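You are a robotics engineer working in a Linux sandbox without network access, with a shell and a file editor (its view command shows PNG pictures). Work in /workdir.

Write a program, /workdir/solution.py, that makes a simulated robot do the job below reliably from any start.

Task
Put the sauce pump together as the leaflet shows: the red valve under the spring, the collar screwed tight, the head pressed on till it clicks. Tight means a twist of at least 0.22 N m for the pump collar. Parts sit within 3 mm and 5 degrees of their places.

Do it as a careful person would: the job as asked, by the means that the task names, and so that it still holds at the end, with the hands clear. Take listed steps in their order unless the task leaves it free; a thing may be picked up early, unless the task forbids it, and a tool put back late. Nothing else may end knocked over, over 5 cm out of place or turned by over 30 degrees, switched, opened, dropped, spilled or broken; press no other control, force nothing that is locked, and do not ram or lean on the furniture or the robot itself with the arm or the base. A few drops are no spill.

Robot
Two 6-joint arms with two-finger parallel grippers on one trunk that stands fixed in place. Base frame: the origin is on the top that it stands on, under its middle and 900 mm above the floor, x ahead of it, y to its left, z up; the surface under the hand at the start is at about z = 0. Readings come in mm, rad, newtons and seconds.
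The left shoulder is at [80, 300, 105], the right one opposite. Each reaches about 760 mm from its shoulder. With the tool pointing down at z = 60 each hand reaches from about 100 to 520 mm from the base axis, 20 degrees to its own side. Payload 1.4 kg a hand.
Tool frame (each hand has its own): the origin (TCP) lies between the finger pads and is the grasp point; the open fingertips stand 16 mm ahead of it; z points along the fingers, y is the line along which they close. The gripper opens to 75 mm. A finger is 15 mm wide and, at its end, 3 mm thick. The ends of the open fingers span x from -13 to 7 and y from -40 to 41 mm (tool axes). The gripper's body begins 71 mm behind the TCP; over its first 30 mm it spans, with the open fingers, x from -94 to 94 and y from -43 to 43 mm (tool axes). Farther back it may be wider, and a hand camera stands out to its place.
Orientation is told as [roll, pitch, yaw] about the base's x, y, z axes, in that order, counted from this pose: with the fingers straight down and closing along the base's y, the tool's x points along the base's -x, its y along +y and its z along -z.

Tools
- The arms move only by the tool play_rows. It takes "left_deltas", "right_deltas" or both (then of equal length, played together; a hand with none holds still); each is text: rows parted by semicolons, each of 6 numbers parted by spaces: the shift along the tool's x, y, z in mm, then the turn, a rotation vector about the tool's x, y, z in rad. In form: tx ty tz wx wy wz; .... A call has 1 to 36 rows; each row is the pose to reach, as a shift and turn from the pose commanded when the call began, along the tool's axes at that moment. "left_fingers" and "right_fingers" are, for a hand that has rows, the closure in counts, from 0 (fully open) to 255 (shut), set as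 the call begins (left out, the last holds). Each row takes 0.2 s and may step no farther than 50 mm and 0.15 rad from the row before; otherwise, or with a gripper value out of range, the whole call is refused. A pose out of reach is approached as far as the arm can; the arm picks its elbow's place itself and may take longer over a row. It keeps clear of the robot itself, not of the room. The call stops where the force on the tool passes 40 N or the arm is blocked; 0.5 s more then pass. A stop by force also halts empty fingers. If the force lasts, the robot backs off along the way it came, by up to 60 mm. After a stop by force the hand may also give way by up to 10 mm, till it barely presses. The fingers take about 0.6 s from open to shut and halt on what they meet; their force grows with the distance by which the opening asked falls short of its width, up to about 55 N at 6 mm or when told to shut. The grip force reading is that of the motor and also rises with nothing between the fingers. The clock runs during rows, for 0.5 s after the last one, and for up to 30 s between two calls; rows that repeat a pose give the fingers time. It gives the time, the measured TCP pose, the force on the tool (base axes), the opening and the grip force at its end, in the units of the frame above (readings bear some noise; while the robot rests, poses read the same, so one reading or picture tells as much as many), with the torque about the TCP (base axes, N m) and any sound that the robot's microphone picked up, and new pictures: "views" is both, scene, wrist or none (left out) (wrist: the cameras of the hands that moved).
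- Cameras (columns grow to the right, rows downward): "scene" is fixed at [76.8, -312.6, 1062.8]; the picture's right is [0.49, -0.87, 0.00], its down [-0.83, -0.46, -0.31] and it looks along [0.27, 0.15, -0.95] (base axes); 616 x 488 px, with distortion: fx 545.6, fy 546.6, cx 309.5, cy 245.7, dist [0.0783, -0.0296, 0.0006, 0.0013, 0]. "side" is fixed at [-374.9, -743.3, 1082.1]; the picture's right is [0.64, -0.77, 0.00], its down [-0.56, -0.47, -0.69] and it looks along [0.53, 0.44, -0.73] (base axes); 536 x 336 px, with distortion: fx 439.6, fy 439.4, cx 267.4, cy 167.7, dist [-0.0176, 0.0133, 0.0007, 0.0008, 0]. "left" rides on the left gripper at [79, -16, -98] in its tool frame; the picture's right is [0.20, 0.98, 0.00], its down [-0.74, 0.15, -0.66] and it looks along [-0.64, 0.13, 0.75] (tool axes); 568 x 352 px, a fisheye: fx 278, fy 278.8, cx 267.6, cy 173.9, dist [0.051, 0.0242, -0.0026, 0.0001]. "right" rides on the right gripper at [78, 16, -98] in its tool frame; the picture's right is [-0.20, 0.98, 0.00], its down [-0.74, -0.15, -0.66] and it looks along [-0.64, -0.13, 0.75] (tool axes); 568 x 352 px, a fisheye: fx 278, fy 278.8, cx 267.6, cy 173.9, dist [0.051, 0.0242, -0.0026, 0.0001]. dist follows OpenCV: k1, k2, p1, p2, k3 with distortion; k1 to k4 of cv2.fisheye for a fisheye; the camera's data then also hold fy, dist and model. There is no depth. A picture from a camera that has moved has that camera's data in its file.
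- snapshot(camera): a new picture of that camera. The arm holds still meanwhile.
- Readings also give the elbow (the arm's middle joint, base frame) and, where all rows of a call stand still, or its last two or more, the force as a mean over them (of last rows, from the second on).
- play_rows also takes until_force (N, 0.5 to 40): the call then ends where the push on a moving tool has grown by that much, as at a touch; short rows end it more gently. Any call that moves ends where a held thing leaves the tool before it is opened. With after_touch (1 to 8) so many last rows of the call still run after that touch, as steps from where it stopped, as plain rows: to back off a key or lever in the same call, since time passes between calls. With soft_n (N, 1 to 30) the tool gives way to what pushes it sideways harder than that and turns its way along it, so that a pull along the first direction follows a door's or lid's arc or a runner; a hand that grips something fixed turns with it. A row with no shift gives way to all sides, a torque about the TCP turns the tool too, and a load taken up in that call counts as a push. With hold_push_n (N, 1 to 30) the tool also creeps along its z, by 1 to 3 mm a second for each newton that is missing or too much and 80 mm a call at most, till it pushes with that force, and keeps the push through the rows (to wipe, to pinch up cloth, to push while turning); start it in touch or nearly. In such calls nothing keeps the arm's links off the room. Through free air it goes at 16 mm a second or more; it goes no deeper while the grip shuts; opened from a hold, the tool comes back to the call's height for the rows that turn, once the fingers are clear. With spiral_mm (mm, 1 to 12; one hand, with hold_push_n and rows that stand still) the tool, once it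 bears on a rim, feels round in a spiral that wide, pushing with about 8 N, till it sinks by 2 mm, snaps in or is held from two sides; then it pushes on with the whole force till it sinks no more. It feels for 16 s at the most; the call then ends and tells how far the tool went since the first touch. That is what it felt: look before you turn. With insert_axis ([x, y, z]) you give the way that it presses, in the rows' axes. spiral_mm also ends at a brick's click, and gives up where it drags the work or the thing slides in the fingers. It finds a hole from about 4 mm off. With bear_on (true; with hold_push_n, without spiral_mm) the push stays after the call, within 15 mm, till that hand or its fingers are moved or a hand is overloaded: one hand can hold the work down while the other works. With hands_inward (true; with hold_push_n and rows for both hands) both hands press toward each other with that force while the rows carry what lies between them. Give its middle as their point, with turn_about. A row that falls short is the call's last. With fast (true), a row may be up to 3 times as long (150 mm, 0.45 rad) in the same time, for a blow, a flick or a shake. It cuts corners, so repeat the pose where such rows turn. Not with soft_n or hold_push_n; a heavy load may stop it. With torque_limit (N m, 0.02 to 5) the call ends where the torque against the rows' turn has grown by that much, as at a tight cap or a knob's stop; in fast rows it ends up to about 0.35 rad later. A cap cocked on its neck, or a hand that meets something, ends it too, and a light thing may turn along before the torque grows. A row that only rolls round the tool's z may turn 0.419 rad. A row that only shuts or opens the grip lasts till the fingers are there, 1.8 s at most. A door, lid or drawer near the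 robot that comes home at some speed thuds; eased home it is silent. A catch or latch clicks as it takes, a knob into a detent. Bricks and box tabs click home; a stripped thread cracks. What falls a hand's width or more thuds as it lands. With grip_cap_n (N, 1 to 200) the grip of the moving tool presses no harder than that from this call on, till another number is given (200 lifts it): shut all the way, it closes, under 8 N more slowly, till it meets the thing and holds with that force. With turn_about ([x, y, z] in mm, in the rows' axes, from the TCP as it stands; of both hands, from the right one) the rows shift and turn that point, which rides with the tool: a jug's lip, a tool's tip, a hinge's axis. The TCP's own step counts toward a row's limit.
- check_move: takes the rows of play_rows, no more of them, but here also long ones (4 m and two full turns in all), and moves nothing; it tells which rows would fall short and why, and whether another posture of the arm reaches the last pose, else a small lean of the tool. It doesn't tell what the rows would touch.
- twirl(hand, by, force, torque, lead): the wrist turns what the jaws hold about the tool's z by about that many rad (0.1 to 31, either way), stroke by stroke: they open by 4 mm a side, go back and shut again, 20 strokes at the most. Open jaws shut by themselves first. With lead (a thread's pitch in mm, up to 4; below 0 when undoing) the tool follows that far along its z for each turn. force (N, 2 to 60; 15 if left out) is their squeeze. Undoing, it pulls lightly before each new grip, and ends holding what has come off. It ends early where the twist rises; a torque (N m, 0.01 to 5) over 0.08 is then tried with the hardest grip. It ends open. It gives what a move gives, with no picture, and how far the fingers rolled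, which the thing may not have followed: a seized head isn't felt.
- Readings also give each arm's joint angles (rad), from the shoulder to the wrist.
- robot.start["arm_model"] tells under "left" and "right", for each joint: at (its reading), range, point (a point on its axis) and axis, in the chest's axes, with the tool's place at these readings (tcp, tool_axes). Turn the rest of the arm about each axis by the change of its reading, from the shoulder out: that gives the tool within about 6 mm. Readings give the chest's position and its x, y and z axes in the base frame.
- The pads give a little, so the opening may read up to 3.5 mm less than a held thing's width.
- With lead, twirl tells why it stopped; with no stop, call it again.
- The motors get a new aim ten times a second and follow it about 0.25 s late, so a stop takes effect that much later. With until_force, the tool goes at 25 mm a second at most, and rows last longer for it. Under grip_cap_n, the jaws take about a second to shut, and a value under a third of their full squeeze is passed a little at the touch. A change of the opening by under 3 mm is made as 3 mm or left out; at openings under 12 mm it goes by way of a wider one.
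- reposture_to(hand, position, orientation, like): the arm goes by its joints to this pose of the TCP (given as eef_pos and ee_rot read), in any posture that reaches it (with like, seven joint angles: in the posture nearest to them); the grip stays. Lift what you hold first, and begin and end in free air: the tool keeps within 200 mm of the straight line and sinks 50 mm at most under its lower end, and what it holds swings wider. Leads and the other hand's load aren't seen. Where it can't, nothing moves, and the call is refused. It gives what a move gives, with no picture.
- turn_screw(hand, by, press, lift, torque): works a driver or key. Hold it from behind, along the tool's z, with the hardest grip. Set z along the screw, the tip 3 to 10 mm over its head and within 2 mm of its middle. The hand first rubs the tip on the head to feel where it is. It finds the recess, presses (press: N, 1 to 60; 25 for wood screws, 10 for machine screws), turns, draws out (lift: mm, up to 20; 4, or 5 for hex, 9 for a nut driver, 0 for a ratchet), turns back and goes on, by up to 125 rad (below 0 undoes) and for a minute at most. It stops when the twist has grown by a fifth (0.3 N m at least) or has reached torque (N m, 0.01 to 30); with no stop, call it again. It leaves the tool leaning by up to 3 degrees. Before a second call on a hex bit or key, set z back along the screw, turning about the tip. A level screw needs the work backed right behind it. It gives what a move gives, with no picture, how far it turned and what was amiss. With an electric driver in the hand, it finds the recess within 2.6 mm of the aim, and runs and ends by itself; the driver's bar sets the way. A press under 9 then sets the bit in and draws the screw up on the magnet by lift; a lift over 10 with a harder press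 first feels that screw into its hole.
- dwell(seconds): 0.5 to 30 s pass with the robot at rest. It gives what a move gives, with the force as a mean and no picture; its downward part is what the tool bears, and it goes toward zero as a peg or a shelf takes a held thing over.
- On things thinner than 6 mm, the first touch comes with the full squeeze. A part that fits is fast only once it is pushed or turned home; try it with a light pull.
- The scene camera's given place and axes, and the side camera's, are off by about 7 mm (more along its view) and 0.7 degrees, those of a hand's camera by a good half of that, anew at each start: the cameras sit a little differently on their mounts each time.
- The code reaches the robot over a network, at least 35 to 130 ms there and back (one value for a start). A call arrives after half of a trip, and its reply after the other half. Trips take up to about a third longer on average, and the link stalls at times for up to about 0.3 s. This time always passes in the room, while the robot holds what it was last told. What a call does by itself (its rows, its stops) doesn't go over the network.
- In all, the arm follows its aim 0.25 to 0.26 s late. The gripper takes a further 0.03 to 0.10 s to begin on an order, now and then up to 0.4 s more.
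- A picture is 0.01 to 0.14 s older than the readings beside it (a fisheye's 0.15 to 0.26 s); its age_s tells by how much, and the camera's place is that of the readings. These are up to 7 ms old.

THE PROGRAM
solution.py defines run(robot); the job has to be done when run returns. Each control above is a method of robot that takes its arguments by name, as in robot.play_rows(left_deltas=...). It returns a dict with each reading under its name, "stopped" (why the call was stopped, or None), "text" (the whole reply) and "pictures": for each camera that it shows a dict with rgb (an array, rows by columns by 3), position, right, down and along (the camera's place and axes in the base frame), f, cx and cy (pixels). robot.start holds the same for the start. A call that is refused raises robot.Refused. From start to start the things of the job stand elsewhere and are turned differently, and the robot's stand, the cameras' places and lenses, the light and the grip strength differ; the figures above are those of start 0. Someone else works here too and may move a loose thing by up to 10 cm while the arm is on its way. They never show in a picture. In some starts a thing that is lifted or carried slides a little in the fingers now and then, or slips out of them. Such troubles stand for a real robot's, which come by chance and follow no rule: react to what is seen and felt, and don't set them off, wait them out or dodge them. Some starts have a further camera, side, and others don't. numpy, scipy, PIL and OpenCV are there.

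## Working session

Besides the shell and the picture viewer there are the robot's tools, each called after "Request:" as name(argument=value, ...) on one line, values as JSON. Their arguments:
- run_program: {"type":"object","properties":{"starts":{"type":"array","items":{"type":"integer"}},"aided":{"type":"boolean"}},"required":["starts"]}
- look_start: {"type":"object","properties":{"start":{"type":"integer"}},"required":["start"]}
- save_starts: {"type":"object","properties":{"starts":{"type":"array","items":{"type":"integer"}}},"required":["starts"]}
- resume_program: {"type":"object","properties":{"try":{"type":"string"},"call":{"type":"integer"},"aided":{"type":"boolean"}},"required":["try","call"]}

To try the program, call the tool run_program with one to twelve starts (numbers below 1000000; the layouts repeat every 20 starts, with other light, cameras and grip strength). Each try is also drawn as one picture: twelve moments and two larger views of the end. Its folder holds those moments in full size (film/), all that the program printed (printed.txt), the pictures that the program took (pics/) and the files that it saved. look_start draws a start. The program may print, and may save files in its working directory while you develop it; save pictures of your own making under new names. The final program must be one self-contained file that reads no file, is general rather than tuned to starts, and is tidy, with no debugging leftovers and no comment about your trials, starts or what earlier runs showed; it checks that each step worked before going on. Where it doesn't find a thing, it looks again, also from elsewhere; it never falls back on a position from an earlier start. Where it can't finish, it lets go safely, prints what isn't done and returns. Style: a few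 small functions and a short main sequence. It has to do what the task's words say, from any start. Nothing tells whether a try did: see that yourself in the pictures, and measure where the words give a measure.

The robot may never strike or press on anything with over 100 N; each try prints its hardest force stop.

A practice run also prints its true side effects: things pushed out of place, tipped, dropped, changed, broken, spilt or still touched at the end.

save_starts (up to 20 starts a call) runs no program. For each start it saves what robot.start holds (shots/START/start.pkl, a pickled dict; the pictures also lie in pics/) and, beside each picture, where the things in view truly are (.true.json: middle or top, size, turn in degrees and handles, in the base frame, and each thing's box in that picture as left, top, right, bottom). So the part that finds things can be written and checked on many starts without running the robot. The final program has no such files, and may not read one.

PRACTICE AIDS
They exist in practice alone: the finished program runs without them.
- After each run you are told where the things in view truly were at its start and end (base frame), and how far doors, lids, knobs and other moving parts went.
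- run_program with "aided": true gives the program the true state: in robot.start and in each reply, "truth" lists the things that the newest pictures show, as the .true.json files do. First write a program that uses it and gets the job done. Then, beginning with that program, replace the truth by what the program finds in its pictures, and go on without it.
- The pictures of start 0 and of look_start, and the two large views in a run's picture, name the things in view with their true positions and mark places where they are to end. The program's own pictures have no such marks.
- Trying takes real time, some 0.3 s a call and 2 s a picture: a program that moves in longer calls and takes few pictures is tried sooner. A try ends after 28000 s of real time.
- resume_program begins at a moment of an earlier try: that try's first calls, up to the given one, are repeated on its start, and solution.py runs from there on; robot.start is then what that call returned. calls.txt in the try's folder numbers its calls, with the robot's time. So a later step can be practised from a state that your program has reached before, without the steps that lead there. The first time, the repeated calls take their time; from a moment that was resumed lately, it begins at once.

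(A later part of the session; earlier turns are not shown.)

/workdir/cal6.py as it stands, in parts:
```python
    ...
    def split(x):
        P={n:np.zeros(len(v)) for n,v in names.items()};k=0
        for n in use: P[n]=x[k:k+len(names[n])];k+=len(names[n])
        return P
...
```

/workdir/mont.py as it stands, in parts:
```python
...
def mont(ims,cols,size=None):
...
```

```bash
cd /workdir && ls -la && cat lib0.py
```

```text
total 175100
drwxr-xr-x  8 agent agent      4096 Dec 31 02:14 .
drwxr-xr-x 22 root  root       4096 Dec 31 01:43 ..
drwxr-xr-x  2 agent agent      4096 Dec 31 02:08 __pycache__
-rw-r--r--  1 agent agent      2075 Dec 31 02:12 a.txt
-rw-r--r--  1 agent agent      2090 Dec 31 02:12 b.txt
-rw-r--r--  1 agent agent     78242 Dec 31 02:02 cal1.pkl
-rw-r--r--  1 agent agent      3524 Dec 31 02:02 cal1.py
-rw-r--r--  1 agent agent   8162304 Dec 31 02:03 cal2.pkl
-rw-r--r--  1 agent agent      1486 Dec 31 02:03 cal2.py
-rw-r--r--  1 agent agent     17287 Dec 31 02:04 cal3.pkl
-rw-r--r--  1 agent agent      1597 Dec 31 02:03 cal3.py
-rw-r--r--  1 agent agent      1518 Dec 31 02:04 cal4.py
-rw-r--r--  1 agent agent 116124818 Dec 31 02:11 cal5.pkl
-rw-r--r--  1 agent agent      3323 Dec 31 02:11 cal5.py
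-rw-r--r--  1 agent agent      3655 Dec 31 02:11 cal6.py
-rw-r--r--  1 agent agent  27387082 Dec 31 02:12 cal6_1.pkl
-rw-r--r--  1 agent agent  27387082 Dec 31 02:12 cal6_9.pkl
-rw-r--r--  1 agent agent       895 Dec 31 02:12 cal7.py
-rw-r--r--  1 agent agent      2995 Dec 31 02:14 fing.py
-rw-r--r--  1 agent agent      1503 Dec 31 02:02 fit0.py
-rw-r--r--  1 agent agent      6006 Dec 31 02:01 lib0.py
-rw-r--r--  1 agent agent       574 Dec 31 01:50 mont.py
drwxr-xr-x  2 agent agent      4096 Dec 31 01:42 pics
drwxr-xr-x 13 agent agent      4096 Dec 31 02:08 runs
drwxr-xr-x 22 agent agent      4096 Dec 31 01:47 shots
-rw-r--r--  1 agent agent      1639 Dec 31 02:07 solution.py
drwxr-xr-x  3 agent agent      4096 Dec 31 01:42 start0
-rw-r--r--  1 agent agent       555 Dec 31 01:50 tbl.py
-rw-r--r--  1 agent agent     27913 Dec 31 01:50 tbl.txt
drwxr-xr-x  2 agent agent      4096 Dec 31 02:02 v
import numpy as np, cv2, pickle, time
from scipy.spatial.transform import Rotation as Rot
from scipy.optimize import least_squares
R0=np.diag([-1.,1,-1])
def rv(v): return Rot.from_rotvec(v).as_matrix()
def lg(R): return Rot.from_matrix(R).as_rotvec()
def rpy(a): return Rot.from_euler('xyz',a).as_matrix()@R0
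def to_rpy(R): return Rot.from_matrix(R@R0).as_euler('xyz')
def T(R=np.eye(3),p=(0,0,0)):
    M=np.eye(4);M[:3,:3]=R;M[:3,3]=p;return M
def inv(M): return T(M[:3,:3].T,-M[:3,:3].T@M[:3,3])
def pose(r,h): return T(rpy(r[h+'_ee_rot']),r[h+'_eef_pos'])
def tool(p,az=0,lean=0,spin=0):
    return T(rv([0,0,np.radians(az)])@rv([0,-np.radians(lean),0])@R0@rv([0,0,np.radians(spin)]),p)
class Kin:
    def __init__(s,st,h):
        m=st['arm_model'][h];s.at=np.array(m['at']);s.rg=np.array(m['range'])
        s.pt=np.array(m['point'])+[0,0,105];s.ax=np.array(m['axis'])
        A=np.array(m['tool_axes']).T;u,_,v=np.linalg.svd(A)
        s.T0=T(u@v,np.array(m['tcp'])+[0,0,105]);s.J=[0,1,3,4,5,6]
    def fk(s,q):
        M=np.eye(4)
        for j in s.J:
            R=rv(s.ax[j]/np.linalg.norm(s.ax[j])*(q[j]-s.at[j]));M=M@T(R,s.pt[j]-R@s.pt[j])
        return M@s.T0
    def ik(s,M,q0=None):
        q=np.array(s.at if q0 is None else q0,float)
        def f(x):
            q[s.J]=x;F=s.fk(q);return np.r_[F[:3,3]-M[:3,3],200*lg(F[:3,:3].T@M[:3,:3])]
        lo,hi=s.rg[s.J].T
        r=least_squares(f,np.clip(q[s.J],lo+1e-4,hi-1e-4),bounds=(lo,hi))
        q[s.J]=r.x;return q,np.linalg.norm(r.fun)
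class Bot:
    def __init__(s,robot):
        s.r=robot;s.last=robot.start;s.log=[robot.start]
    def call(s,name,**k):
        r=getattr(s.r,name)(**k);r=dict(r);r['call']=(name,k);s.log.append(r)
        if 'left_eef_pos' in r: s.last=r
        return r
    def pose(s,h): return pose(s.last,h)
    def rows(s,D,step=40,turn=.12,hold=0):
        t=D[:3,3];w=lg(D[:3,:3]);n=int(max(1,np.ceil(np.linalg.norm(t)/step),np.ceil(np.linalg.norm(w)/turn)))
        return ';'.join(' '.join('%.4f'%x for x in np.r_[t,w]*min(1,k/n)) for k in range(1,n+1+hold))
    def goto(s,h,M,step=40,hold=1,**k):
        D=inv(s.pose(h))@M
        r=s.call('play_rows',**{h+'_deltas':s.rows(D,step,hold=hold)},**k)
        E=s.pose(h)
        print('goto',h,np.round(M[:3,3],1),'err',np.round(E[:3,3]-M[:3,3],1),np.round(np.degrees(lg(E[:3,:3]@M[:3,:3].T)),1),'F',r[h+'_ft_force'],r['stopped'],'t',r['time_s'])
        return r
    def snap(s,c): return s.call('snapshot',camera=c)
    def save(s,n='log.pkl'): pickle.dump(s.log,open(n,'wb'))
def project(cam,P):
    P=np.asarray(P,float);Rm=np.array([cam['right'],cam['down'],cam['along']]);X=(P-cam['position'])@Rm.T
    d=cam['dist']
    if cam['model']=='fisheye':
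        r=np.hypot(X[...,0],X[...,1])+1e-9;t=np.arctan2(r,X[...,2]);t2=t*t
        s=t*(1+t2*(d[0]+t2*(d[1]+t2*(d[2]+t2*d[3]))))/r;x,y=X[...,0]*s,X[...,1]*s
    else:
        a,b=X[...,0]/X[...,2],X[...,1]/X[...,2];r=a*a+b*b;k=1+r*(d[0]+r*(d[1]+r*d[4]))
        x=a*k+2*d[2]*a*b+d[3]*(r+2*a*a);y=b*k+d[2]*(r+2*b*b)+2*d[3]*a*b
    return np.stack([cam['f']*x+cam['cx'],cam['fy']*y+cam['cy']],-1)
LO=np.array([-2.58,-1.5359,0.035,-1.5359,0.035,-2.059]);HI=np.array([2.58,2.059,3.054,1.5359,3.106,2.059])
def side(h): return 1 if h=='left' else -1
def fk(h,q,frames=False):
    s=side(h)
    a=T(rv([0,0,-s*q[0]]),[60,300*s,105])
    b=a@T(rv([0,q[1],0]),[20,0,0])
    c=b@T(rv([0,q[2],0]),[0,0,264])
    d=c@T(rv([0,q[3],0]),[-60,0,245])
    e=d@T(rv([-s*(q[4]-np.pi/2),0,0]),[0,0,73.7])
    f=e@T(rv([0,0,-s*q[5]]))@T(np.eye(3),[44,0,166.5])
    return [a,b,c,d,e,f] if frames else f
def joints(r,h): return np.array(r[h+'_joint angles'])[[0,1,3,4,5,6]]
def ik(h,M):
    s=side(h);R,p=M[:3,:3],M[:3,3]
    W=p-R@[44,0,166.5]-[60,300*s,105]
    az=np.arctan2(W[1],W[0]);A=rv([0,0,-az])@R
    al=-np.arcsin(A[1,2]);ph=np.arctan2(A[0,2],A[2,2])%(2*np.pi)
    be=np.arctan2(A[1,0],A[1,1])
    x=np.hypot(W[0],W[1])-20-73.7*np.sin(ph);z=W[2]-73.7*np.cos(ph)
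    L1,L2,dl=264,np.hypot(60,245),np.arctan2(-60,245)
    c=(x*x+z*z-L1*L1-L2*L2)/(2*L1*L2)
    if abs(c)>1: return None
    e=np.arccos(c);q1=np.arctan2(x,z)-np.arctan2(L2*np.sin(e),L1+L2*c)
    return np.array([-s*az,q1,e-dl,ph-q1-e+dl,np.pi/2-s*al,-s*be])
def margin(h,M):
    q=ik(h,M)
    return -9 if q is None else min((q-LO).min(),(HI-q).min())
def txt(Ds): return ';'.join(' '.join('%.4f'%x for x in np.r_[D[:3,3],lg(D[:3,:3])]) for D in Ds)
def jpath(h,q0,q1,step=40,turn=.12):
    n=1
    while True:
        P=[fk(h,q0+(q1-q0)*k/n) for k in range(n+1)]
        if all(np.linalg.norm(a[:3,3]-b[:3,3])<step and np.linalg.norm(lg(a[:3,:3].T@b[:3,:3]))<turn for a,b in zip(P,P[1:])): return P
        n+=1
def jgo(b,h,M,hold=1,**k):
    P=jpath(h,joints(b.last,h),ik(h,M));P=P+[P[-1]]*hold
    while len(P)>1:
        r=b.call('play_rows',**{h+'_deltas':txt([inv(P[0])@X for X in P[1:37]])},**(k if len(P)<=37 else {}));P=P[36:]
    return r
def park(h): return tool([60,side(h)*560,240],side(h)*90,25)
def rays(cam,uv):
    uv=np.asarray(uv,float);x=(uv[...,0]-cam['cx'])/cam['f'];y=(uv[...,1]-cam['cy'])/cam['fy'];d=cam['dist']
    if cam['model']=='fisheye':
        r=np.hypot(x,y)+1e-9;t=r.copy()
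        for _ in range(8):
            t2=t*t;t=t-(t*(1+t2*(d[0]+t2*(d[1]+t2*(d[2]+t2*d[3]))))-r)/(1+t2*(3*d[0]+t2*(5*d[1]+t2*(7*d[2]+9*t2*d[3]))))
        v=np.stack([x/r*np.sin(t),y/r*np.sin(t),np.cos(t)],-1)
    else:
        a,b=x,y
        for _ in range(8):
            r=a*a+b*b;k=1+r*(d[0]+r*(d[1]+r*d[4]))
            a,b=(x-2*d[2]*a*b-d[3]*(r+2*a*a))/k,(y-d[2]*(r+2*b*b)-2*d[3]*a*b)/k
        v=np.stack([a,b,np.ones_like(a)],-1);v/=np.linalg.norm(v,axis=-1,keepdims=True)
    return v
def camT(c):
    u,_,v=np.linalg.svd(np.array([c['right'],c['down'],c['along']]).T);return T(u@v,c['position'])
def setcam(c,M): return dict(c,right=M[:3,0],down=M[:3,1],along=M[:3,2],position=M[:3,3])
def rect(w,h,z,n=30):
    t=np.linspace(-1,1,n);o=np.ones(n)
    return np.c_[np.r_[t,o,-t,-o]*w/2,np.r_[-o,t,o,-t]*h/2,np.full(4*n,z)]
```

```bash
cd /workdir && cat solution.py && cat cal5.py && cat fit0.py && cat mont.py && cat tbl.txt | head -80
```

```text
import sys,os
sys.path.insert(0,'/workdir')
from lib0 import *
LOOKS=[(250,280,230,0,35,0),(370,330,200,-35,30,0),(380,120,250,-10,40,25),(260,60,170,-60,15,0),(330,-60,190,-30,35,-25),(270,170,220,10,50,0),(340,180,160,-55,25,30),(300,40,240,-10,35,-30)]
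def run(robot):
    b=Bot(robot)
    try:
        for h in ('left','right'):
            p=b.pose(h)[:3,3];az=np.degrees(np.arctan2(p[1]-300*side(h),p[0]-60))
            jgo(b,h,tool([60+280*np.cos(np.radians(az)),300*side(h)+280*np.sin(np.radians(az)),240],az,25));jgo(b,h,park(h))
        b.snap('scene')
        if 'side' in robot.start['pictures']: b.snap('side')
        for h in ('left','right'):
            s=side(h)
            for x,y,z,az,l,sp in LOOKS:
                jgo(b,h,tool([x,s*y,z],s*az,l,s*sp),hold=2,views='wrist');b.log[-1]['tag']='cal'
            jgo(b,h,tool([250,s*280,230],0,35));jgo(b,h,park(h))
        if robot.start['truth'][0]['centre'][0] in(279,236):
            jgo(b,'left',tool([250,280,230],0,35));jgo(b,'right',tool([250,-280,230],0,35))
            jgo(b,'left',tool([300,60,200],0,30),hold=2,views='wrist')
            for p,az,l in(([300,-110,230],90,55),([220,-80,240],50,55),([380,-100,230],110,50),([230,-90,170],55,70)):
                if margin('right',tool(p,az,l))>0: jgo(b,'right',tool(p,az,l),hold=2,views='wrist');b.log[-1]['tag']='side'
            jgo(b,'right',tool([300,-110,230],90,55),hold=2)
            for f in(85,170,255):
                b.call('play_rows',left_deltas='0 0 0 0 0 0;0 0 0 0 0 0;0 0 0 0 0 0',left_fingers=f,views='wrist');b.log[-1]['tag']='fing'
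                b.snap('right')
    finally: b.save()
from cal3 import *
from mont import *
import itertools,sys
sift=cv2.SIFT_create(contrastThreshold=.015)
PLAY=np.radians([.04,.03,0,.1,.18,.18])
def calib(L,use_scene=True):
    V=[];play={h:np.zeros(6) for h in('left','right')};last={h:joints(L[0],h) for h in play};mount={}
    for r in L:
        if 'time_s' in r:
            for h in play:
                q=joints(r,h);play[h]=np.clip(play[h]+q-last[h],-PLAY,PLAY);last[h]=q;cur=r
        for k,c in r.get('pictures',{}).items():
            if k in play:
                q=ik(k,pose(cur,k));mount[k]=inv(pose(cur,k))@camT(c)
                V.append(dict(h=k,q=q-play[k],c=c,tag=r.get('tag'),op=cur[k+'_opening']))
            elif k=='scene' and r is not L[0]: V.append(dict(h=k,c=c,tag='cal'))
    A=V;V=[v for v in V if v['tag']=='cal']
    for h in play:
        st=np.array([v['c']['rgb'].mean(2) for v in V if v['h']==h]);ok=cv2.erode(((np.max(st,axis=0)>110)).astype(np.uint8),np.ones((11,11)))
        for v in V:
            if v['h']==h: v['ok']=ok
    for v in V:
        g=cv2.cvtColor(v['c']['rgb'],cv2.COLOR_RGB2GRAY)
        k,d=sift.detectAndCompute(g,v.get('ok'));v['F']=(rays(v['c'],np.array([p.pt for p in k])-.25),np.sqrt(d/d.sum(1,keepdims=True)))
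    mt=[];cnt={}
    for i,j in itertools.combinations(range(len(V)),2):
        F,G=V[i]['F'],V[j]['F'];S=F[1]@G[1].T;b=S.argmax(1);top=np.sort(S,1)[:,-2:];g=((1-top[:,1])<.6*(1-top[:,0]))&(S.argmax(0)[b]==np.arange(len(b)))
        a=np.nonzero(g)[0];b=b[a]
        for x,y in zip(a,b): mt.append((i,j,*F[0][x],*G[0][y]))
    mt=np.array(mt);d=dict(mt=mt[:,:2].astype(int),U=mt[:,2:5],V=mt[:,5:])
    sc=np.r_[np.tile(np.r_[.007,.02,.02,.04,.04,.04,2.5,2.5,2.5,.004,.004,.004,.004],2),7,7,7,.01,.01,.01]
    def cam(v,x):
        if v['h']=='scene': return camT(v['c'])@upd(x[26:])
        y=x[:13] if v['h']=='left' else x[13:26];q=v['q']+y[:6];q[1]+=(y[12]+.004)*(np.sin(q[1])-.3)
        return fk(v['h'],q)@mount[v['h']]@upd(y[6:12])
    m=lambda x:np.array([cam(v,x) for v in V]);y=0*sc
    for c in(12,4,1.5,.7,.5):
        e=epi(m(y*sc),d);w=1/(1+(e/c)**2)
        y=least_squares(lambda y:np.r_[w*epi(m(y*sc),d)/max(1,c),y],y,max_nfev=4).x
    e=epi(m(y*sc),d);ok=np.abs(e)<1.2
    for (i,j),o in zip(d['mt'],ok): k=V[i]['h'][0]+V[j]['h'][0];cnt[k]=cnt.get(k,0)+int(o)
    x=y*sc;print(cnt,len(e),'%.2f'%np.std(e[ok]))
    for z in(x[:13],x[13:26]): print('  ',np.degrees(z[:6]),z[6:9],np.degrees(z[9:]))
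    print('  ',x[26:29],np.degrees(x[29:]))
    for v in A: v['M']=cam(v,x);v['c']=setcam(v['c'],v['M'])
    return A,x,mount
if __name__=='__main__':
  ims=[];R={}
  for s in(2,9,16,19):
    L=pickle.load(open(f'runs/006_start{s}/log.pkl','rb'));A,x,mount=calib(L);R[s]=(A,x,mount)
    th={t['name']:t for r in L for t in r['truth']}
    for v in [A[2],A[6],A[14]]:
        im=v['c']['rgb'][:,:,::-1].copy()
        for n,w,h,z in(('pump drying board',620,260,12),('sauce crock',112,112,112),('crock lid',114,114,22)):
            t=th[n];P=rsq(w,h,10,z,8)[0]@rv([0,0,np.radians(t['yaw'])]).T+[*t['centre'][:2],0]
            for u in project(v['c'],P):
                if np.abs(u).max()<2000: cv2.circle(im,tuple(int(round(x)) for x in u),1,(0,255,0),-1)
        ims.append(im[::-1,::-1].copy())
  cv2.imwrite('v/a.png',mont(ims,3,(568,352)));pickle.dump(R,open('cal5.pkl','wb'))
from lib0 import *
def sample(img,uv):
    u=uv.reshape(-1,uv.shape[-2],2).astype(np.float32)
    return cv2.remap(img,u[...,0],u[...,1],cv2.INTER_LINEAR,borderMode=cv2.BORDER_CONSTANT).reshape(uv.shape[:-1]+img.shape[2:])
def rsq(w,h,r,z,step=6):
    pts=[]
    for k,(cx,cy) in enumerate([(w/2-r,h/2-r),(-w/2+r,h/2-r),(-w/2+r,-h/2+r),(w/2-r,-h/2+r)]):
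        a=np.linspace(0,np.pi/2,8)+k*np.pi/2;pts+=list(np.c_[cx+r*np.cos(a),cy+r*np.sin(a)])
    p=np.array(pts+pts[:1]);s=np.r_[0,np.cumsum(np.linalg.norm(np.diff(p,axis=0),axis=1))]
    f=lambda t:np.c_[np.interp(t%s[-1],s,p[:,0]),np.interp(t%s[-1],s,p[:,1]),np.full(len(t),z)]
    t=np.arange(0,s[-1],step);d=f(t+.3)-f(t-.3)
    return f(t),d/np.linalg.norm(d,axis=1,keepdims=True)
def circ(r,z,n=24):
    a=np.arange(n)*2*np.pi/n;return np.c_[r*np.cos(a),r*np.sin(a),np.full(n,z)],np.c_[-np.sin(a),np.cos(a),0*a]
def search(img,ok,uv,nrm,sig):
    s=np.arange(-2.5*sig-1,2.5*sig+1.01,.5);tg=nrm[:,::-1]*[1,-1]
    Q=uv[:,None]+s[None,:,None]*nrm[:,None]
    I=sum(sample(img,Q+k*tg[:,None]) for k in(-1.5,0,1.5))/3
    G=np.linalg.norm(I[:,2:]-I[:,:-2],axis=-1)*(sample(ok,Q)[:,1:-1]>.99);s=s[1:-1]
    pk=(G[:,1:-1]>=G[:,2:])&(G[:,1:-1]>G[:,:-2])&(G[:,2:]>0)&(G[:,:-2]>0)
    sc=np.minimum(G[:,1:-1],15)*pk*np.exp(-s[1:-1]**2/2/sig**2);j=sc.argmax(1)+1;i=np.arange(len(uv))
    a,b,c=G[i,j-1],G[i,j],G[i,j+1]
    d=s[j]+.25*(a-c)/np.minimum(a-2*b+c,-1e-6)*pk[i,j-1]
    return d,np.clip(b/8,0,1)*pk[i,j-1]
def upd(x): return T(rv(x[3:]),x[:3])
import cv2,numpy as np,sys
def mont(ims,cols,size=None):
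    if size is None: size=(max(i.shape[1] for i in ims),max(i.shape[0] for i in ims))
    rows=(len(ims)+cols-1)//cols
    out=np.zeros((rows*size[1],cols*size[0],3),np.uint8)
    for k,i in enumerate(ims):
        s=min(size[0]/i.shape[1],size[1]/i.shape[0])
        if abs(s-1)>1e-3: i=cv2.resize(i,None,fx=s,fy=s,interpolation=cv2.INTER_CUBIC if s>1 else cv2.INTER_AREA)
        i=i[:size[1],:size[0]]
        r,c=divmod(k,cols); out[r*size[1]:r*size[1]+i.shape[0],c*size[0]:c*size[0]+i.shape[1]]=i
    return out
--- 0 ['scene', 'right', 'left', 'side'] [  76.8 -312.6 1062.8] (488, 616, 3) 545.6 [399.4, 296.2, 130.5] [399.8, -296.8, 130.6] [0.0, 0.0, 105.0]
    sauce crock [231.0, -177.0, 62.0] [112.0, 112.0, 100.0] 142.0 0 [12.0, 112.0] 
    crock lid [196.0, 52.0, 25.0] [114.0, 114.0, 26.0] -110.0 0 [12.0, 38.0] 
    pump barrel [390.0, -32.0, 60.0] [35.0, 35.0, 96.0] -131.0 0 [12.0, 108.0] 
    foot valve [451.0, 67.0, 8.0] [21.0, 21.0, 16.0] -56.0 180 [0.0, 16.0] 
    return spring [399.0, -411.0, 35.0] [20.0, 20.0, 46.0] 125.0 0 [12.0, 58.0] 
    pump plunger [360.0, -295.0, 60.0] [21.0, 21.0, 95.0] -90.0 0 [12.0, 107.0] HID
    portion ring [378.0, -461.0, 18.0] [24.0, 24.0, 12.0] -32.0 0 [12.0, 24.0] 
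    portion ring [328.0, -412.0, 18.0] [24.0, 24.0, 12.0] -130.0 0 [12.0, 24.0] 
    pump collar [408.0, -189.0, 25.0] [46.0, 46.0, 26.0] 128.0 0 [12.0, 38.0] 
    pump head [181.0, -395.0, 24.0] [34.0, 82.0, 24.0] -146.0 0 [12.0, 37.0] 
    cup of grounds [320.0, 330.0, 33.0] [60.0, 57.0, 65.0] -90.0 0 [0.0, 65.0] 
    roasted bean jar [360.0, 200.0, 50.0] [80.0, 80.0, 100.0] -90.0 0 [0.0, 100.0] 
    print key [543.0, -310.0, 79.0] None None None None HID
    label printer [560.0, -270.0, 51.0] [130.0, 200.0, 101.0] -90.0 0 [0.0, 101.0] 
    pump drying board [285.0, -170.0, 14.0] [620.0, 260.0, 28.0] -90.0 0 [0.0, 28.0] 
    label printer cover [611.0, -270.0, 91.0] None None None None 
--- 1 ['scene', 'right', 'left', 'side'] [ -99.7 -277.7 1400.9] (488, 616, 3) 645.1 [397.1, 296.6, 131.5] [399.5, -297.1, 130.8] [0.1, -0.0, 104.9]
    sauce crock [310.0, -70.0, 62.0] [112.0, 112.0, 100.0] -90.0 0 [12.0, 112.0] 
    crock lid [277.0, 113.0, 25.0] [114.0, 114.0, 26.0] -86.0 0 [12.0, 38.0] 
    pump barrel [453.0, 190.0, 60.0] [35.0, 35.0, 96.0] 104.0 0 [12.0, 108.0] 
    foot valve [323.0, 203.0, 20.0] [21.0, 21.0, 16.0] 2.0 0 [12.0, 28.0] 
    return spring [409.0, -47.0, 35.0] [20.0, 20.0, 46.0] 174.0 0 [12.0, 58.0] 
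    pump plunger [410.0, -195.0, 60.0] [21.0, 21.0, 95.0] -90.0 0 [12.0, 107.0] 
    portion ring [213.0, -163.0, 18.0] [24.0, 24.0, 12.0] 48.0 0 [12.0, 24.0] 
    portion ring [327.0, -393.0, 12.0] [24.0, 24.0, 12.0] -178.0 90 [-5.0, 29.0] 
    pump collar [295.0, -227.0, 25.0] [46.0, 46.0, 26.0] 14.0 0 [12.0, 38.0] 
    pump head [445.0, -368.0, 24.0] [34.0, 82.0, 24.0] 44.0 0 [12.0, 37.0] 
    roasted bean jar [410.0, 300.0, 50.0] [80.0, 80.0, 100.0] -90.0 0 [0.0, 100.0] 
    cup of grounds [370.0, 430.0, 33.0] [60.0, 57.0, 65.0] -90.0 0 [0.0, 65.0] 
    print key [593.0, -210.0, 79.0] None None None None 
    probe thermometer [249.0, 393.0, 9.0] [215.0, 32.0, 18.0] -100.0 0 [0.0, 18.0] 
    sauce pump leaflet [603.0, 157.0, 133.0] [420.0, 193.0, 265.0] -87.0 0 [0.0, 265.0] 
    pump drying board [335.0, -70.0, 14.0] [620.0, 260.0, 28.0] -90.0 0 [0.0, 28.0] 
--- 2 ['scene', 'right', 'left', 'side'] [  56.8  -50.8 1087.2] (488, 616, 3) 628.8 [399.5, 297.0, 130.3] [399.5, -296.7, 130.9] [-0.1, 0.0, 104.8]
    sauce crock [236.0, 4.0, 62.0] [112.0, 112.0, 100.0] -17.0 0 [12.0, 112.0] 
    crock lid [217.0, 285.0, 25.0] [114.0, 114.0, 26.0] -119.0 0 [12.0, 38.0] 
    pump barrel [343.0, 290.0, 60.0] [35.0, 35.0, 96.0] 28.0 0 [12.0, 108.0] 
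    foot valve [413.0, 249.0, 20.0] [21.0, 21.0, 16.0] 77.0 0 [12.0, 28.0] 
    return spring [433.0, -102.0, 35.0] [20.0, 20.0, 46.0] -26.0 0 [12.0, 58.0] 
    pump plunger [387.0, -110.0, 60.0] [21.0, 21.0, 95.0] -90.0 0 [12.0, 107.0] 
    portion ring [344.0, -66.0, 18.0] [24.0, 24.0, 12.0] 148.0 0 [12.0, 24.0] 
    portion ring [456.0, 117.0, 12.0] [24.0, 24.0, 12.0] -89.0 90 [-5.0, 29.0] 
    pump collar [223.0, -131.0, 25.0] [46.0, 46.0, 26.0] 99.0 0 [12.0, 38.0] 
    pump head [415.0, -4.0, 24.0] [34.0, 82.0, 24.0] -142.0 0 [12.0, 37.0] 
    roasted bean jar [410.0, 400.0, 50.0] [80.0, 80.0, 100.0] -90.0 0 [0.0, 100.0] 
    sauce pump leaflet [605.0, 282.0, 133.0] [420.0, 193.0, 265.0] -87.0 0 [0.0, 265.0] 
    sample pouch [320.0, -480.0, 6.0] None None None None 
    cup of grounds [370.0, 530.0, 33.0] [60.0, 57.0, 65.0] -90.0 0 [0.0, 65.0] 
    sealer jaw [640.0, -401.0, 160.0] None None None None 
    print key [593.0, -110.0, 79.0] None None None None 
--- 3 ['scene', 'right', 'left', 'side'] [ 121.3   88.  1083.9] (488, 616, 3) 499.5 [399.3, 296.5, 122.5] [399.5, -297.1, 130.7] [0.1, 0.1, 105.0]
    sauce crock [343.0, -122.0, 62.0] [112.0, 112.0, 100.0] -19.0 0 [12.0, 112.0] 
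    crock lid [272.0, 42.0, 25.0] [114.0, 114.0, 26.0] -8.0 0 [12.0, 38.0] 
    pump barrel [311.0, 169.0, 60.0] [35.0, 35.0, 96.0] 29.0 0 [12.0, 108.0] 
    foot valve [432.0, 126.0, 20.0] [21.0, 21.0, 16.0] -26.0 0 [12.0, 28.0] 
    return spring [490.0, -329.0, 9.0] [20.0, 20.0, 46.0] -91.0 90 [-4.0, 22.0] 
    pump plunger [410.0, -245.0, 60.0] [21.0, 21.0, 95.0] -90.0 0 [12.0, 107.0] 
    portion ring [214.0, -335.0, 18.0] [24.0, 24.0, 12.0] -76.0 0 [12.0, 24.0] 
    portion ring [436.0, -412.0, 18.0] [24.0, 24.0, 12.0] 86.0 0 [12.0, 24.0] 
    pump collar [210.0, -222.0, 25.0] [46.0, 46.0, 26.0] -177.0 0 [12.0, 38.0] 
    pump head [300.0, -365.0, 24.0] [34.0, 82.0, 24.0] -92.0 0 [12.0, 37.0] 
    roasted bean jar [410.0, 250.0, 50.0] [80.0, 80.0, 100.0] -90.0 0 [0.0, 100.0] 
    cup of grounds [370.0, 380.0, 33.0] [60.0, 57.0, 65.0] -90.0 0 [0.0, 65.0] 
    print key [593.0, -260.0, 79.0] None None None None 
    probe thermometer [249.0, 343.0, 9.0] [215.0, 32.0, 18.0] -100.0 0 [0.0, 18.0] 
    pump drying board [335.0, -120.0, 14.0] [620.0, 260.0, 28.0] -90.0 0 [0.0, 28.0] 
    label printer [610.0, -220.0, 51.0] [130.0, 200.0, 101.0] -90.0 0 [0.0, 101.0] 
--- 4 ['scene', 'right', 'left', 'side'] [ 211.8  152.4 1099.3] (488, 616, 3) 474.4 [399.4, 296.4, 121.2] [399.7, -296.9, 130.7] [-0.0, 0.1, 104.9]
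    sauce crock [274.0, -208.0, 62.0] [112.0, 112.0, 100.0] -117.0 0 [12.0, 112.0] 
    crock lid [236.0, 59.0, 25.0] [114.0, 114.0, 26.0] 16.0 0 [12.0, 38.0] 
    pump barrel [499.0, 118.0, 33.0] [35.0, 35.0, 96.0] -104.0 63 [-11.0, 76.0] 
    foot valve [345.0, -25.0, 20.0] [21.0, 21.0, 16.0] 112.0 0 [12.0, 28.0] 
    return spring [432.0, -296.0, 35.0] [20.0, 20.0, 46.0] 152.0 0 [12.0, 58.0] 
    pump plunger [405.0, -256.0, 60.0] [21.0, 21.0, 95.0] -89.0 0 [12.0, 107.0] 
    portion ring [394.0, -433.0, 18.0] [24.0, 24.0, 12.0] 128.0 0 [12.0, 24.0] 
    portion ring [418.0, -217.0, 18.0] [24.0, 24.0, 12.0] -79.0 0 [12.0, 24.0] 
    pump collar [424.0, -71.0, 25.0] [46.0, 46.0, 26.0] 60.0 0 [12.0, 38.0] 
    pump head [283.0, -368.0, 24.0] [34.0, 82.0, 24.0] -173.0 0 [12.0, 37.0] 
    roasted bean jar [410.0, 250.0, 50.0] [80.0, 80.0, 100.0] -90.0 0 [0.0, 100.0] 
```

View /workdir/start0/pics/000_scene.png

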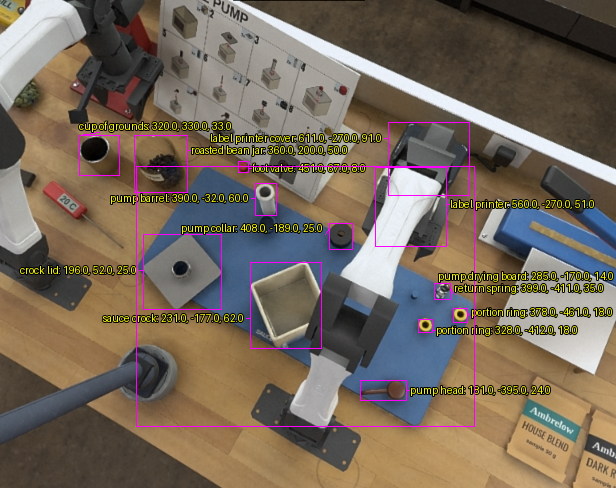

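```bash
cd /workdir && cat cal3.py | head -30; ls runs runs/004_start2 runs/004_start2/pics | head -70; ls v; python -c "
import re
t=open('tbl.txt').read().split('--- ')[1:]
for b in t:
    L=b.split('\n');print(L[0].split()[0],'|'.join(re.sub(r'\s+',' ',re.sub(r'\.0','',l.split(']')[0].split('[')[1]))+' y'+l.split(']')[2].split()[0][:-2]+(' T'+l.split(']')[2].split()[1] if l.split(']')[2].split()[1] not in('0',) else '') for n in ['sauce crock','crock lid','pump barrel','foot valve','return spring','pump plunger','portion ring','pump collar','pump head','drying board'] for l in L[1:] if n in l))
"
```

```text
from fit0 import *
np.set_printoptions(precision=2,suppress=True,linewidth=160)
out=pickle.load(open('cal2.pkl','rb'))
def epi(M,d):
    i,j=d['mt'][:,0],d['mt'][:,1]
    u=np.einsum('nab,nb->na',M[i,:3,:3],d['U']);v=np.einsum('nab,nb->na',M[j,:3,:3],d['V']);t=M[j,:3,3]-M[i,:3,3]
    a,b=np.cross(t,u),np.cross(t,v)
    return 278*(a*v).sum(1)/np.sqrt((a*a).sum(1)+(b*b).sum(1))
def solve(f,n,sc):
    x=np.zeros(n)
    for fs in(3,1,.4):
        x=least_squares(lambda y:f(y*sc),x,loss='cauchy',f_scale=fs,max_nfev=25).x
    return x*sc
if __name__=='__main__':
  res={}
  for (s,h),d in out.items():
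    k=np.random.default_rng(0).permutation(len(d['mt']))[:6000];d=dict(d,mt=d['mt'][k],U=d['U'][k],V=d['V'][k])
    X=inv(d['P'][0])@d['M'][0];n=len(d['M'])
    s6=np.array([3,3,3,.03,.03,.03])
    m1=lambda x:d['M']@upd(x)
    x=solve(lambda x:np.r_[epi(m1(x),d),x/s6*.3],6,s6);print(s,h,'const',np.median(np.abs(epi(m1(x),d))),x[:3],np.degrees(x[3:]))
    s2=np.r_[[.02]*6,2.5,2.5,2.5,.005,.005,.005]
    m2=lambda x:np.array([fk(h,q+x[:6])@inv(fk(h,q))@M@upd(x[6:]) for q,M in zip(d['q'],d['M'])])
    y=solve(lambda x:np.r_[epi(m2(x),d),x/s2*.3],12,s2);print('   joints',np.median(np.abs(epi(m2(y),d))),np.degrees(y[:6]),y[6:9],np.degrees(y[9:]))
    B=m2(y);s3=np.tile([2,2,2,.01,.01,.01],n)
    m3=lambda x:np.array([M@upd(z) for M,z in zip(B,x.reshape(-1,6))])
    z=solve(lambda x:np.r_[epi(m3(x),d),x/s3*.3],6*n,s3);Z=z.reshape(-1,6);print('   free',np.median(np.abs(epi(m3(z),d))),Z[:,:3].std(0),np.degrees(Z[:,3:].std(0)))
    res[s,h]=m3(z)
  pickle.dump(res,open('cal3.pkl','wb'))
runs:
002_start7
003_start7
004_start12
004_start2
005_start1
005_start3
005_start9
006_start16
006_start19
006_start2
006_start9

runs/004_start2:
calls.txt
film
film.png
log.pkl
pics
printed.txt
solution.py

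runs/004_start2/pics:
000_left.json
000_left.png
000_right.json
000_right.png
000_scene.json
000_scene.png
000_side.json
000_side.png
003_scene.json
003_scene.png
005_left.json
005_left.png
010_left.json
010_left.png
015_left.json
015_left.png
020_left.json
020_left.png
026_right.json
026_right.png
031_right.json
031_right.png
036_right.json
036_right.png
041_left.json
041_left.png
047_right.json
047_right.png
052_left.json
052_left.png
a.png
c1left.png
c1right.png
c3left.png
c3right.png
c9left.png
c9right.png
l0.png
sc0.png
sc1.png
sc2.png
sc3.png
0 231, -177, 62 y142|196, 52, 25 y-110|390, -32, 60 y-131|451, 67, 8 y-56 T180|399, -411, 35 y125|360, -295, 60 y-90|378, -461, 18 y-32|328, -412, 18 y-130|408, -189, 25 y128|181, -395, 24 y-146|285, -170, 14 y-90
1 310, -70, 62 y-90|277, 113, 25 y-86|453, 190, 60 y104|323, 203, 20 y2|409, -47, 35 y174|410, -195, 60 y-90|213, -163, 18 y48|327, -393, 12 y-178 T90|295, -227, 25 y14|445, -368, 24 y44|335, -70, 14 y-90
2 236, 4, 62 y-17|217, 285, 25 y-119|343, 290, 60 y28|413, 249, 20 y77|433, -102, 35 y-26|387, -110, 60 y-90|344, -66, 18 y148|456, 117, 12 y-89 T90|223, -131, 25 y99|415, -4, 24 y-142
3 343, -122, 62 y-19|272, 42, 25 y-8|311, 169, 60 y29|432, 126, 20 y-26|490, -329, 9 y-91 T90|410, -245, 60 y-90|214, -335, 18 y-76|436, -412, 18 y86|210, -222, 25 y-177|300, -365, 24 y-92|335, -120, 14 y-90
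4 274, -208, 62 y-117|236, 59, 25 y16|499, 118, 33 y-104 T63|345, -25, 20 y112|432, -296, 35 y152|405, -256, 60 y-89|394, -433, 18 y128|418, -217, 18 y-79|424, -71, 25 y60|283, -368, 24 y-173|328, -132, 14 y-89
5 351, -259, 62 y98|260, -6, 25 y177|421, 13, 60 y70|404, -157, 20 y112|387, -417, 35 y109|406, -350, 60 y-92|202, -389, 18 y-78|407, -522, 18 y159|229, -332, 25 y-103|469, -348, 22 y-24 T27
6 395, -165, 62 y13|288, -9, 25 y91|386, -1, 60 y-67|451, -43, 20 y90|243, -307, 35 y166|410, -295, 60 y-90|457, -352, 18 y-88|235, -369, 18 y18|300, -355, 25 y33|305, -457, 24 y10|335, -170, 14 y-90
7 323, 20, 62 y-90|251, 263, 25 y145|463, 196, 60 y-16|334, 129, 20 y-157|473, -107, 35 y-180|423, -105, 60 y-90|426, 66, 18 y39|336, -233, 18 y171|209, -90, 22 y98 T28|254, -199, 24 y-95
8 318, -240, 62 y165|240, 18, 25 y147|515, -235, 16 y-111 T88|382, -143, 20 y10|245, -358, 35 y2|410, -345, 60 y-90|419, -279, 18 y-107|482, -516, 12 y-82 T90|361, -490, 25 y-154|285, -461, 24 y-172
9 279, -126, 62 y98|210, 187, 25 y94|500, 1, 44 y-59 T45|459, 87, 20 y144|428, -90, 35 y1|410, -190, 60 y-90|394, -237, 18 y63|483, -261, 12 y87 T90|456, -342, 25 y58|218, -276, 24 y-146|335, -66, 14 y-90
10 218, -114, 62 y-70|221, 134, 25 y16|464, -90, 16 y88 T88|408, 169, 20 y81|261, 34, 35 y105|360, -195, 60 y-90|213, -301, 18 y-177|339, -152, 18 y-16|413, -252, 25 y83|360, -398, 14 y72 T33
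11 346, -62, 62 y120|243, 191, 25 y27|460, -163, 60 y46|452, 209, 20 y-154|361, -428, 9 y-4 T90|410, -195, 60 y-90|287, -257, 18 y53|293, -334, 18 y-134|277, -175, 25 y89|197, -284, 24 y-74|335, -70, 14 y-90
12 191, -205, 60 y85 T11|275, 108, 25 y-22|321, -33, 60 y81|496, 134, 8 y-56 T180|500, -31, 9 y-96 T90|410, -195, 60 y-90|302, -232, 18 y13|313, -284, 18 y144|353, -96, 25 y11|444, -321, 24 y34|335, -70, 14 y-90
13 307, 19, 62 y-90|193, 233, 24 y-95 T12|327, 193, 60 y126|396, 188, 20 y20|444, 46, 35 y96|408, -105, 60 y-90|212, -191, 18 y4|481, 88, 12 y95 T90|227, -97, 25 y165|398, -294, 24 y-56
14 336, -98, 62 y-175|229, 88, 25 y97|400, 122, 60 y-46|452, -203, 20 y51|472, -300, 35 y-64|421, -253, 60 y-90|198, -353, 12 y-97 T90|455, -405, 18 y-165|341, -223, 25 y77|372, -367, 24 y128|346, -128, 14 y-90
15 298, 22, 62 y-89|241, 262, 25 y-47|437, 176, 60 y75|445, 279, 20 y36|334, -158, 35 y-177|399, -102, 60 y-89|469, -140, 12 y89 T90|313, -283, 18 y-16|234, -137, 25 y-26|398, 17, 24 y-156
16 313, -236, 62 y-53|215, 5, 25 y136|494, 32, 22 y-47 T79|343, 62, 20 y-167|239, -448, 35 y126|399, -353, 60 y-89|427, -226, 18 y10|422, -312, 18 y126|315, -117, 25 y-94|480, -500, 17 y80 T18|322, -230, 14 y-89
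17 241, 35, 62 y-68|198, 260, 24 y80 T12|455, 163, 60 y38|491, 87, 8 y-34 T180|240, -64, 35 y-144|410, -95, 60 y-90|422, 47, 18 y178|355, -34, 18 y-73|258, -156, 25 y-178|346, -251, 24 y74
18 255, 120, 62 y24|279, 394, 25 y12|446, 143, 60 y-99|453, 94, 20 y148|343, -84, 35 y-62|412, -1, 60 y-89|447, -182, 18 y33|306, -147, 18 y45|373, 204, 25 y14|262, -96, 24 y-93|335, 123, 14 y-89
19 261, 34, 62 y159|227, 350, 25 y97|408, -53, 60 y53|346, 413, 20 y134|472, -138, 35 y82|426, 1, 60 y-91|449, 122, 18 y-78|461, 50, 18 y28|329, 236, 25 y94|287, -92, 24 y74|353, 127, 14 y-91
```

```bash
cd /workdir && python -c "
from mont import *
import glob
fs=sorted(glob.glob('runs/004_start2/pics/0[0-9][0-9]_[lr]*.png'))[2:11]
print(fs)
cv2.imwrite('v/a.png',mont([cv2.imread(f)[::-1,::-1].copy() for f in fs],3))
"; cat runs/004_start2/solution.py; ls shots/0 shots/0/pics; cat shots/0/pics/000_scene.true.json | head -c 1500
```

```text
['runs/004_start2/pics/005_left.png', 'runs/004_start2/pics/010_left.png', 'runs/004_start2/pics/015_left.png', 'runs/004_start2/pics/020_left.png', 'runs/004_start2/pics/026_right.png', 'runs/004_start2/pics/031_right.png', 'runs/004_start2/pics/036_right.png', 'runs/004_start2/pics/041_left.png', 'runs/004_start2/pics/047_right.png']
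import sys,os
sys.path.insert(0,'/workdir')
from lib0 import *
def run(robot):
    b=Bot(robot)
    try:
        th=robot.start['truth']
        if isinstance(th,dict): print(th.keys())
        th=th['things'] if isinstance(th,dict) else th
        P=[t for t in th if t['name'].startswith(('pump b','pump c','pump h','pump p','foot','return','portion','crock','sauce c'))]
        for h,sy in (('left',300),('right',-300)):
            b.goto(h,tool([330,sy,230],0,25))
        b.snap('scene')
        for t in P:
            c=np.array(t['centre']);h,sy=('left',300) if c[1]>-20 else ('right',-300)
            az=np.degrees(np.arctan2(c[1]-sy,c[0]-60));d=np.array([np.cos(np.radians(az)),np.sin(np.radians(az)),0])
            top=t['foot_top_z'][1]
            hi=tool(np.r_[(c-20*d)[:2],230],az,25)
            b.goto(h,hi)
            z=max(top+35,145 if t['name'] in('sauce crock','crock lid') else 0)
            b.goto(h,tool(np.r_[(c+10*d)[:2],z],az,0),hold=3,views='wrist');b.log[-1]['tag']=t['name']
            b.goto(h,hi)
            b.goto(h,tool([330,sy,230],0,25))
    finally: b.save()
shots/0:
pics
start.pkl

shots/0/pics:
000_left.json
000_left.png
000_left.true.json
000_right.json
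000_right.png
000_right.true.json
000_scene.json
000_scene.png
000_scene.true.json
000_side.json
000_side.png
000_side.true.json
{"time_s": 0.0, "things": [{"name": "sauce crock", "centre": [231.0, -177.0, 62.0], "size": [112.0, 112.0, 100.0], "yaw": 142.0, "tilt": 0, "foot_top_z": [12.0, 112.0], "box": [250, 262, 321, 348]}, {"name": "crock lid", "centre": [196.0, 52.0, 25.0], "size": [114.0, 114.0, 26.0], "yaw": -110.0, "tilt": 0, "foot_top_z": [12.0, 38.0], "box": [143, 234, 221, 309]}, {"name": "pump barrel", "centre": [390.0, -32.0, 60.0], "size": [35.0, 35.0, 96.0], "yaw": -131.0, "tilt": 0, "foot_top_z": [12.0, 108.0], "box": [255, 183, 276, 215]}, {"name": "foot valve", "centre": [451.0, 67.0, 8.0], "size": [21.0, 21.0, 16.0], "yaw": -56.0, "tilt": 180, "foot_top_z": [0.0, 16.0], "box": [238, 161, 248, 172]}, {"name": "return spring", "centre": [399.0, -411.0, 35.0], "size": [20.0, 20.0, 46.0], "yaw": 125.0, "tilt": 0, "foot_top_z": [12.0, 58.0], "box": [434, 283, 450, 299]}, {"name": "pump plunger", "centre": [360.0, -295.0, 60.0], "size": [21.0, 21.0, 95.0], "yaw": -90.0, "tilt": 0, "foot_top_z": [12.0, 107.0]}, {"name": "portion ring", "centre": [378.0, -461.0, 18.0], "size": [24.0, 24.0, 12.0], "yaw": -32.0, "tilt": 0, "foot_top_z": [12.0, 24.0], "box": [453, 308, 467, 322]}, {"name": "portion ring", "centre": [328.0, -412.0, 18.0], "size": [24.0, 24.0, 12.0], "yaw": -130.0, "tilt": 0, "foot_top_z": [12.0, 24.0], "box": [418, 319, 432, 332]}, {"name": "pump collar", "centre": [408.0, -189.0, 25.0], "size": [46.0, 46.0, 26.0], "yaw": 128.0, "tilt": 0, "foot_top_z": [12.0, 38.0], "box": [329,
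```

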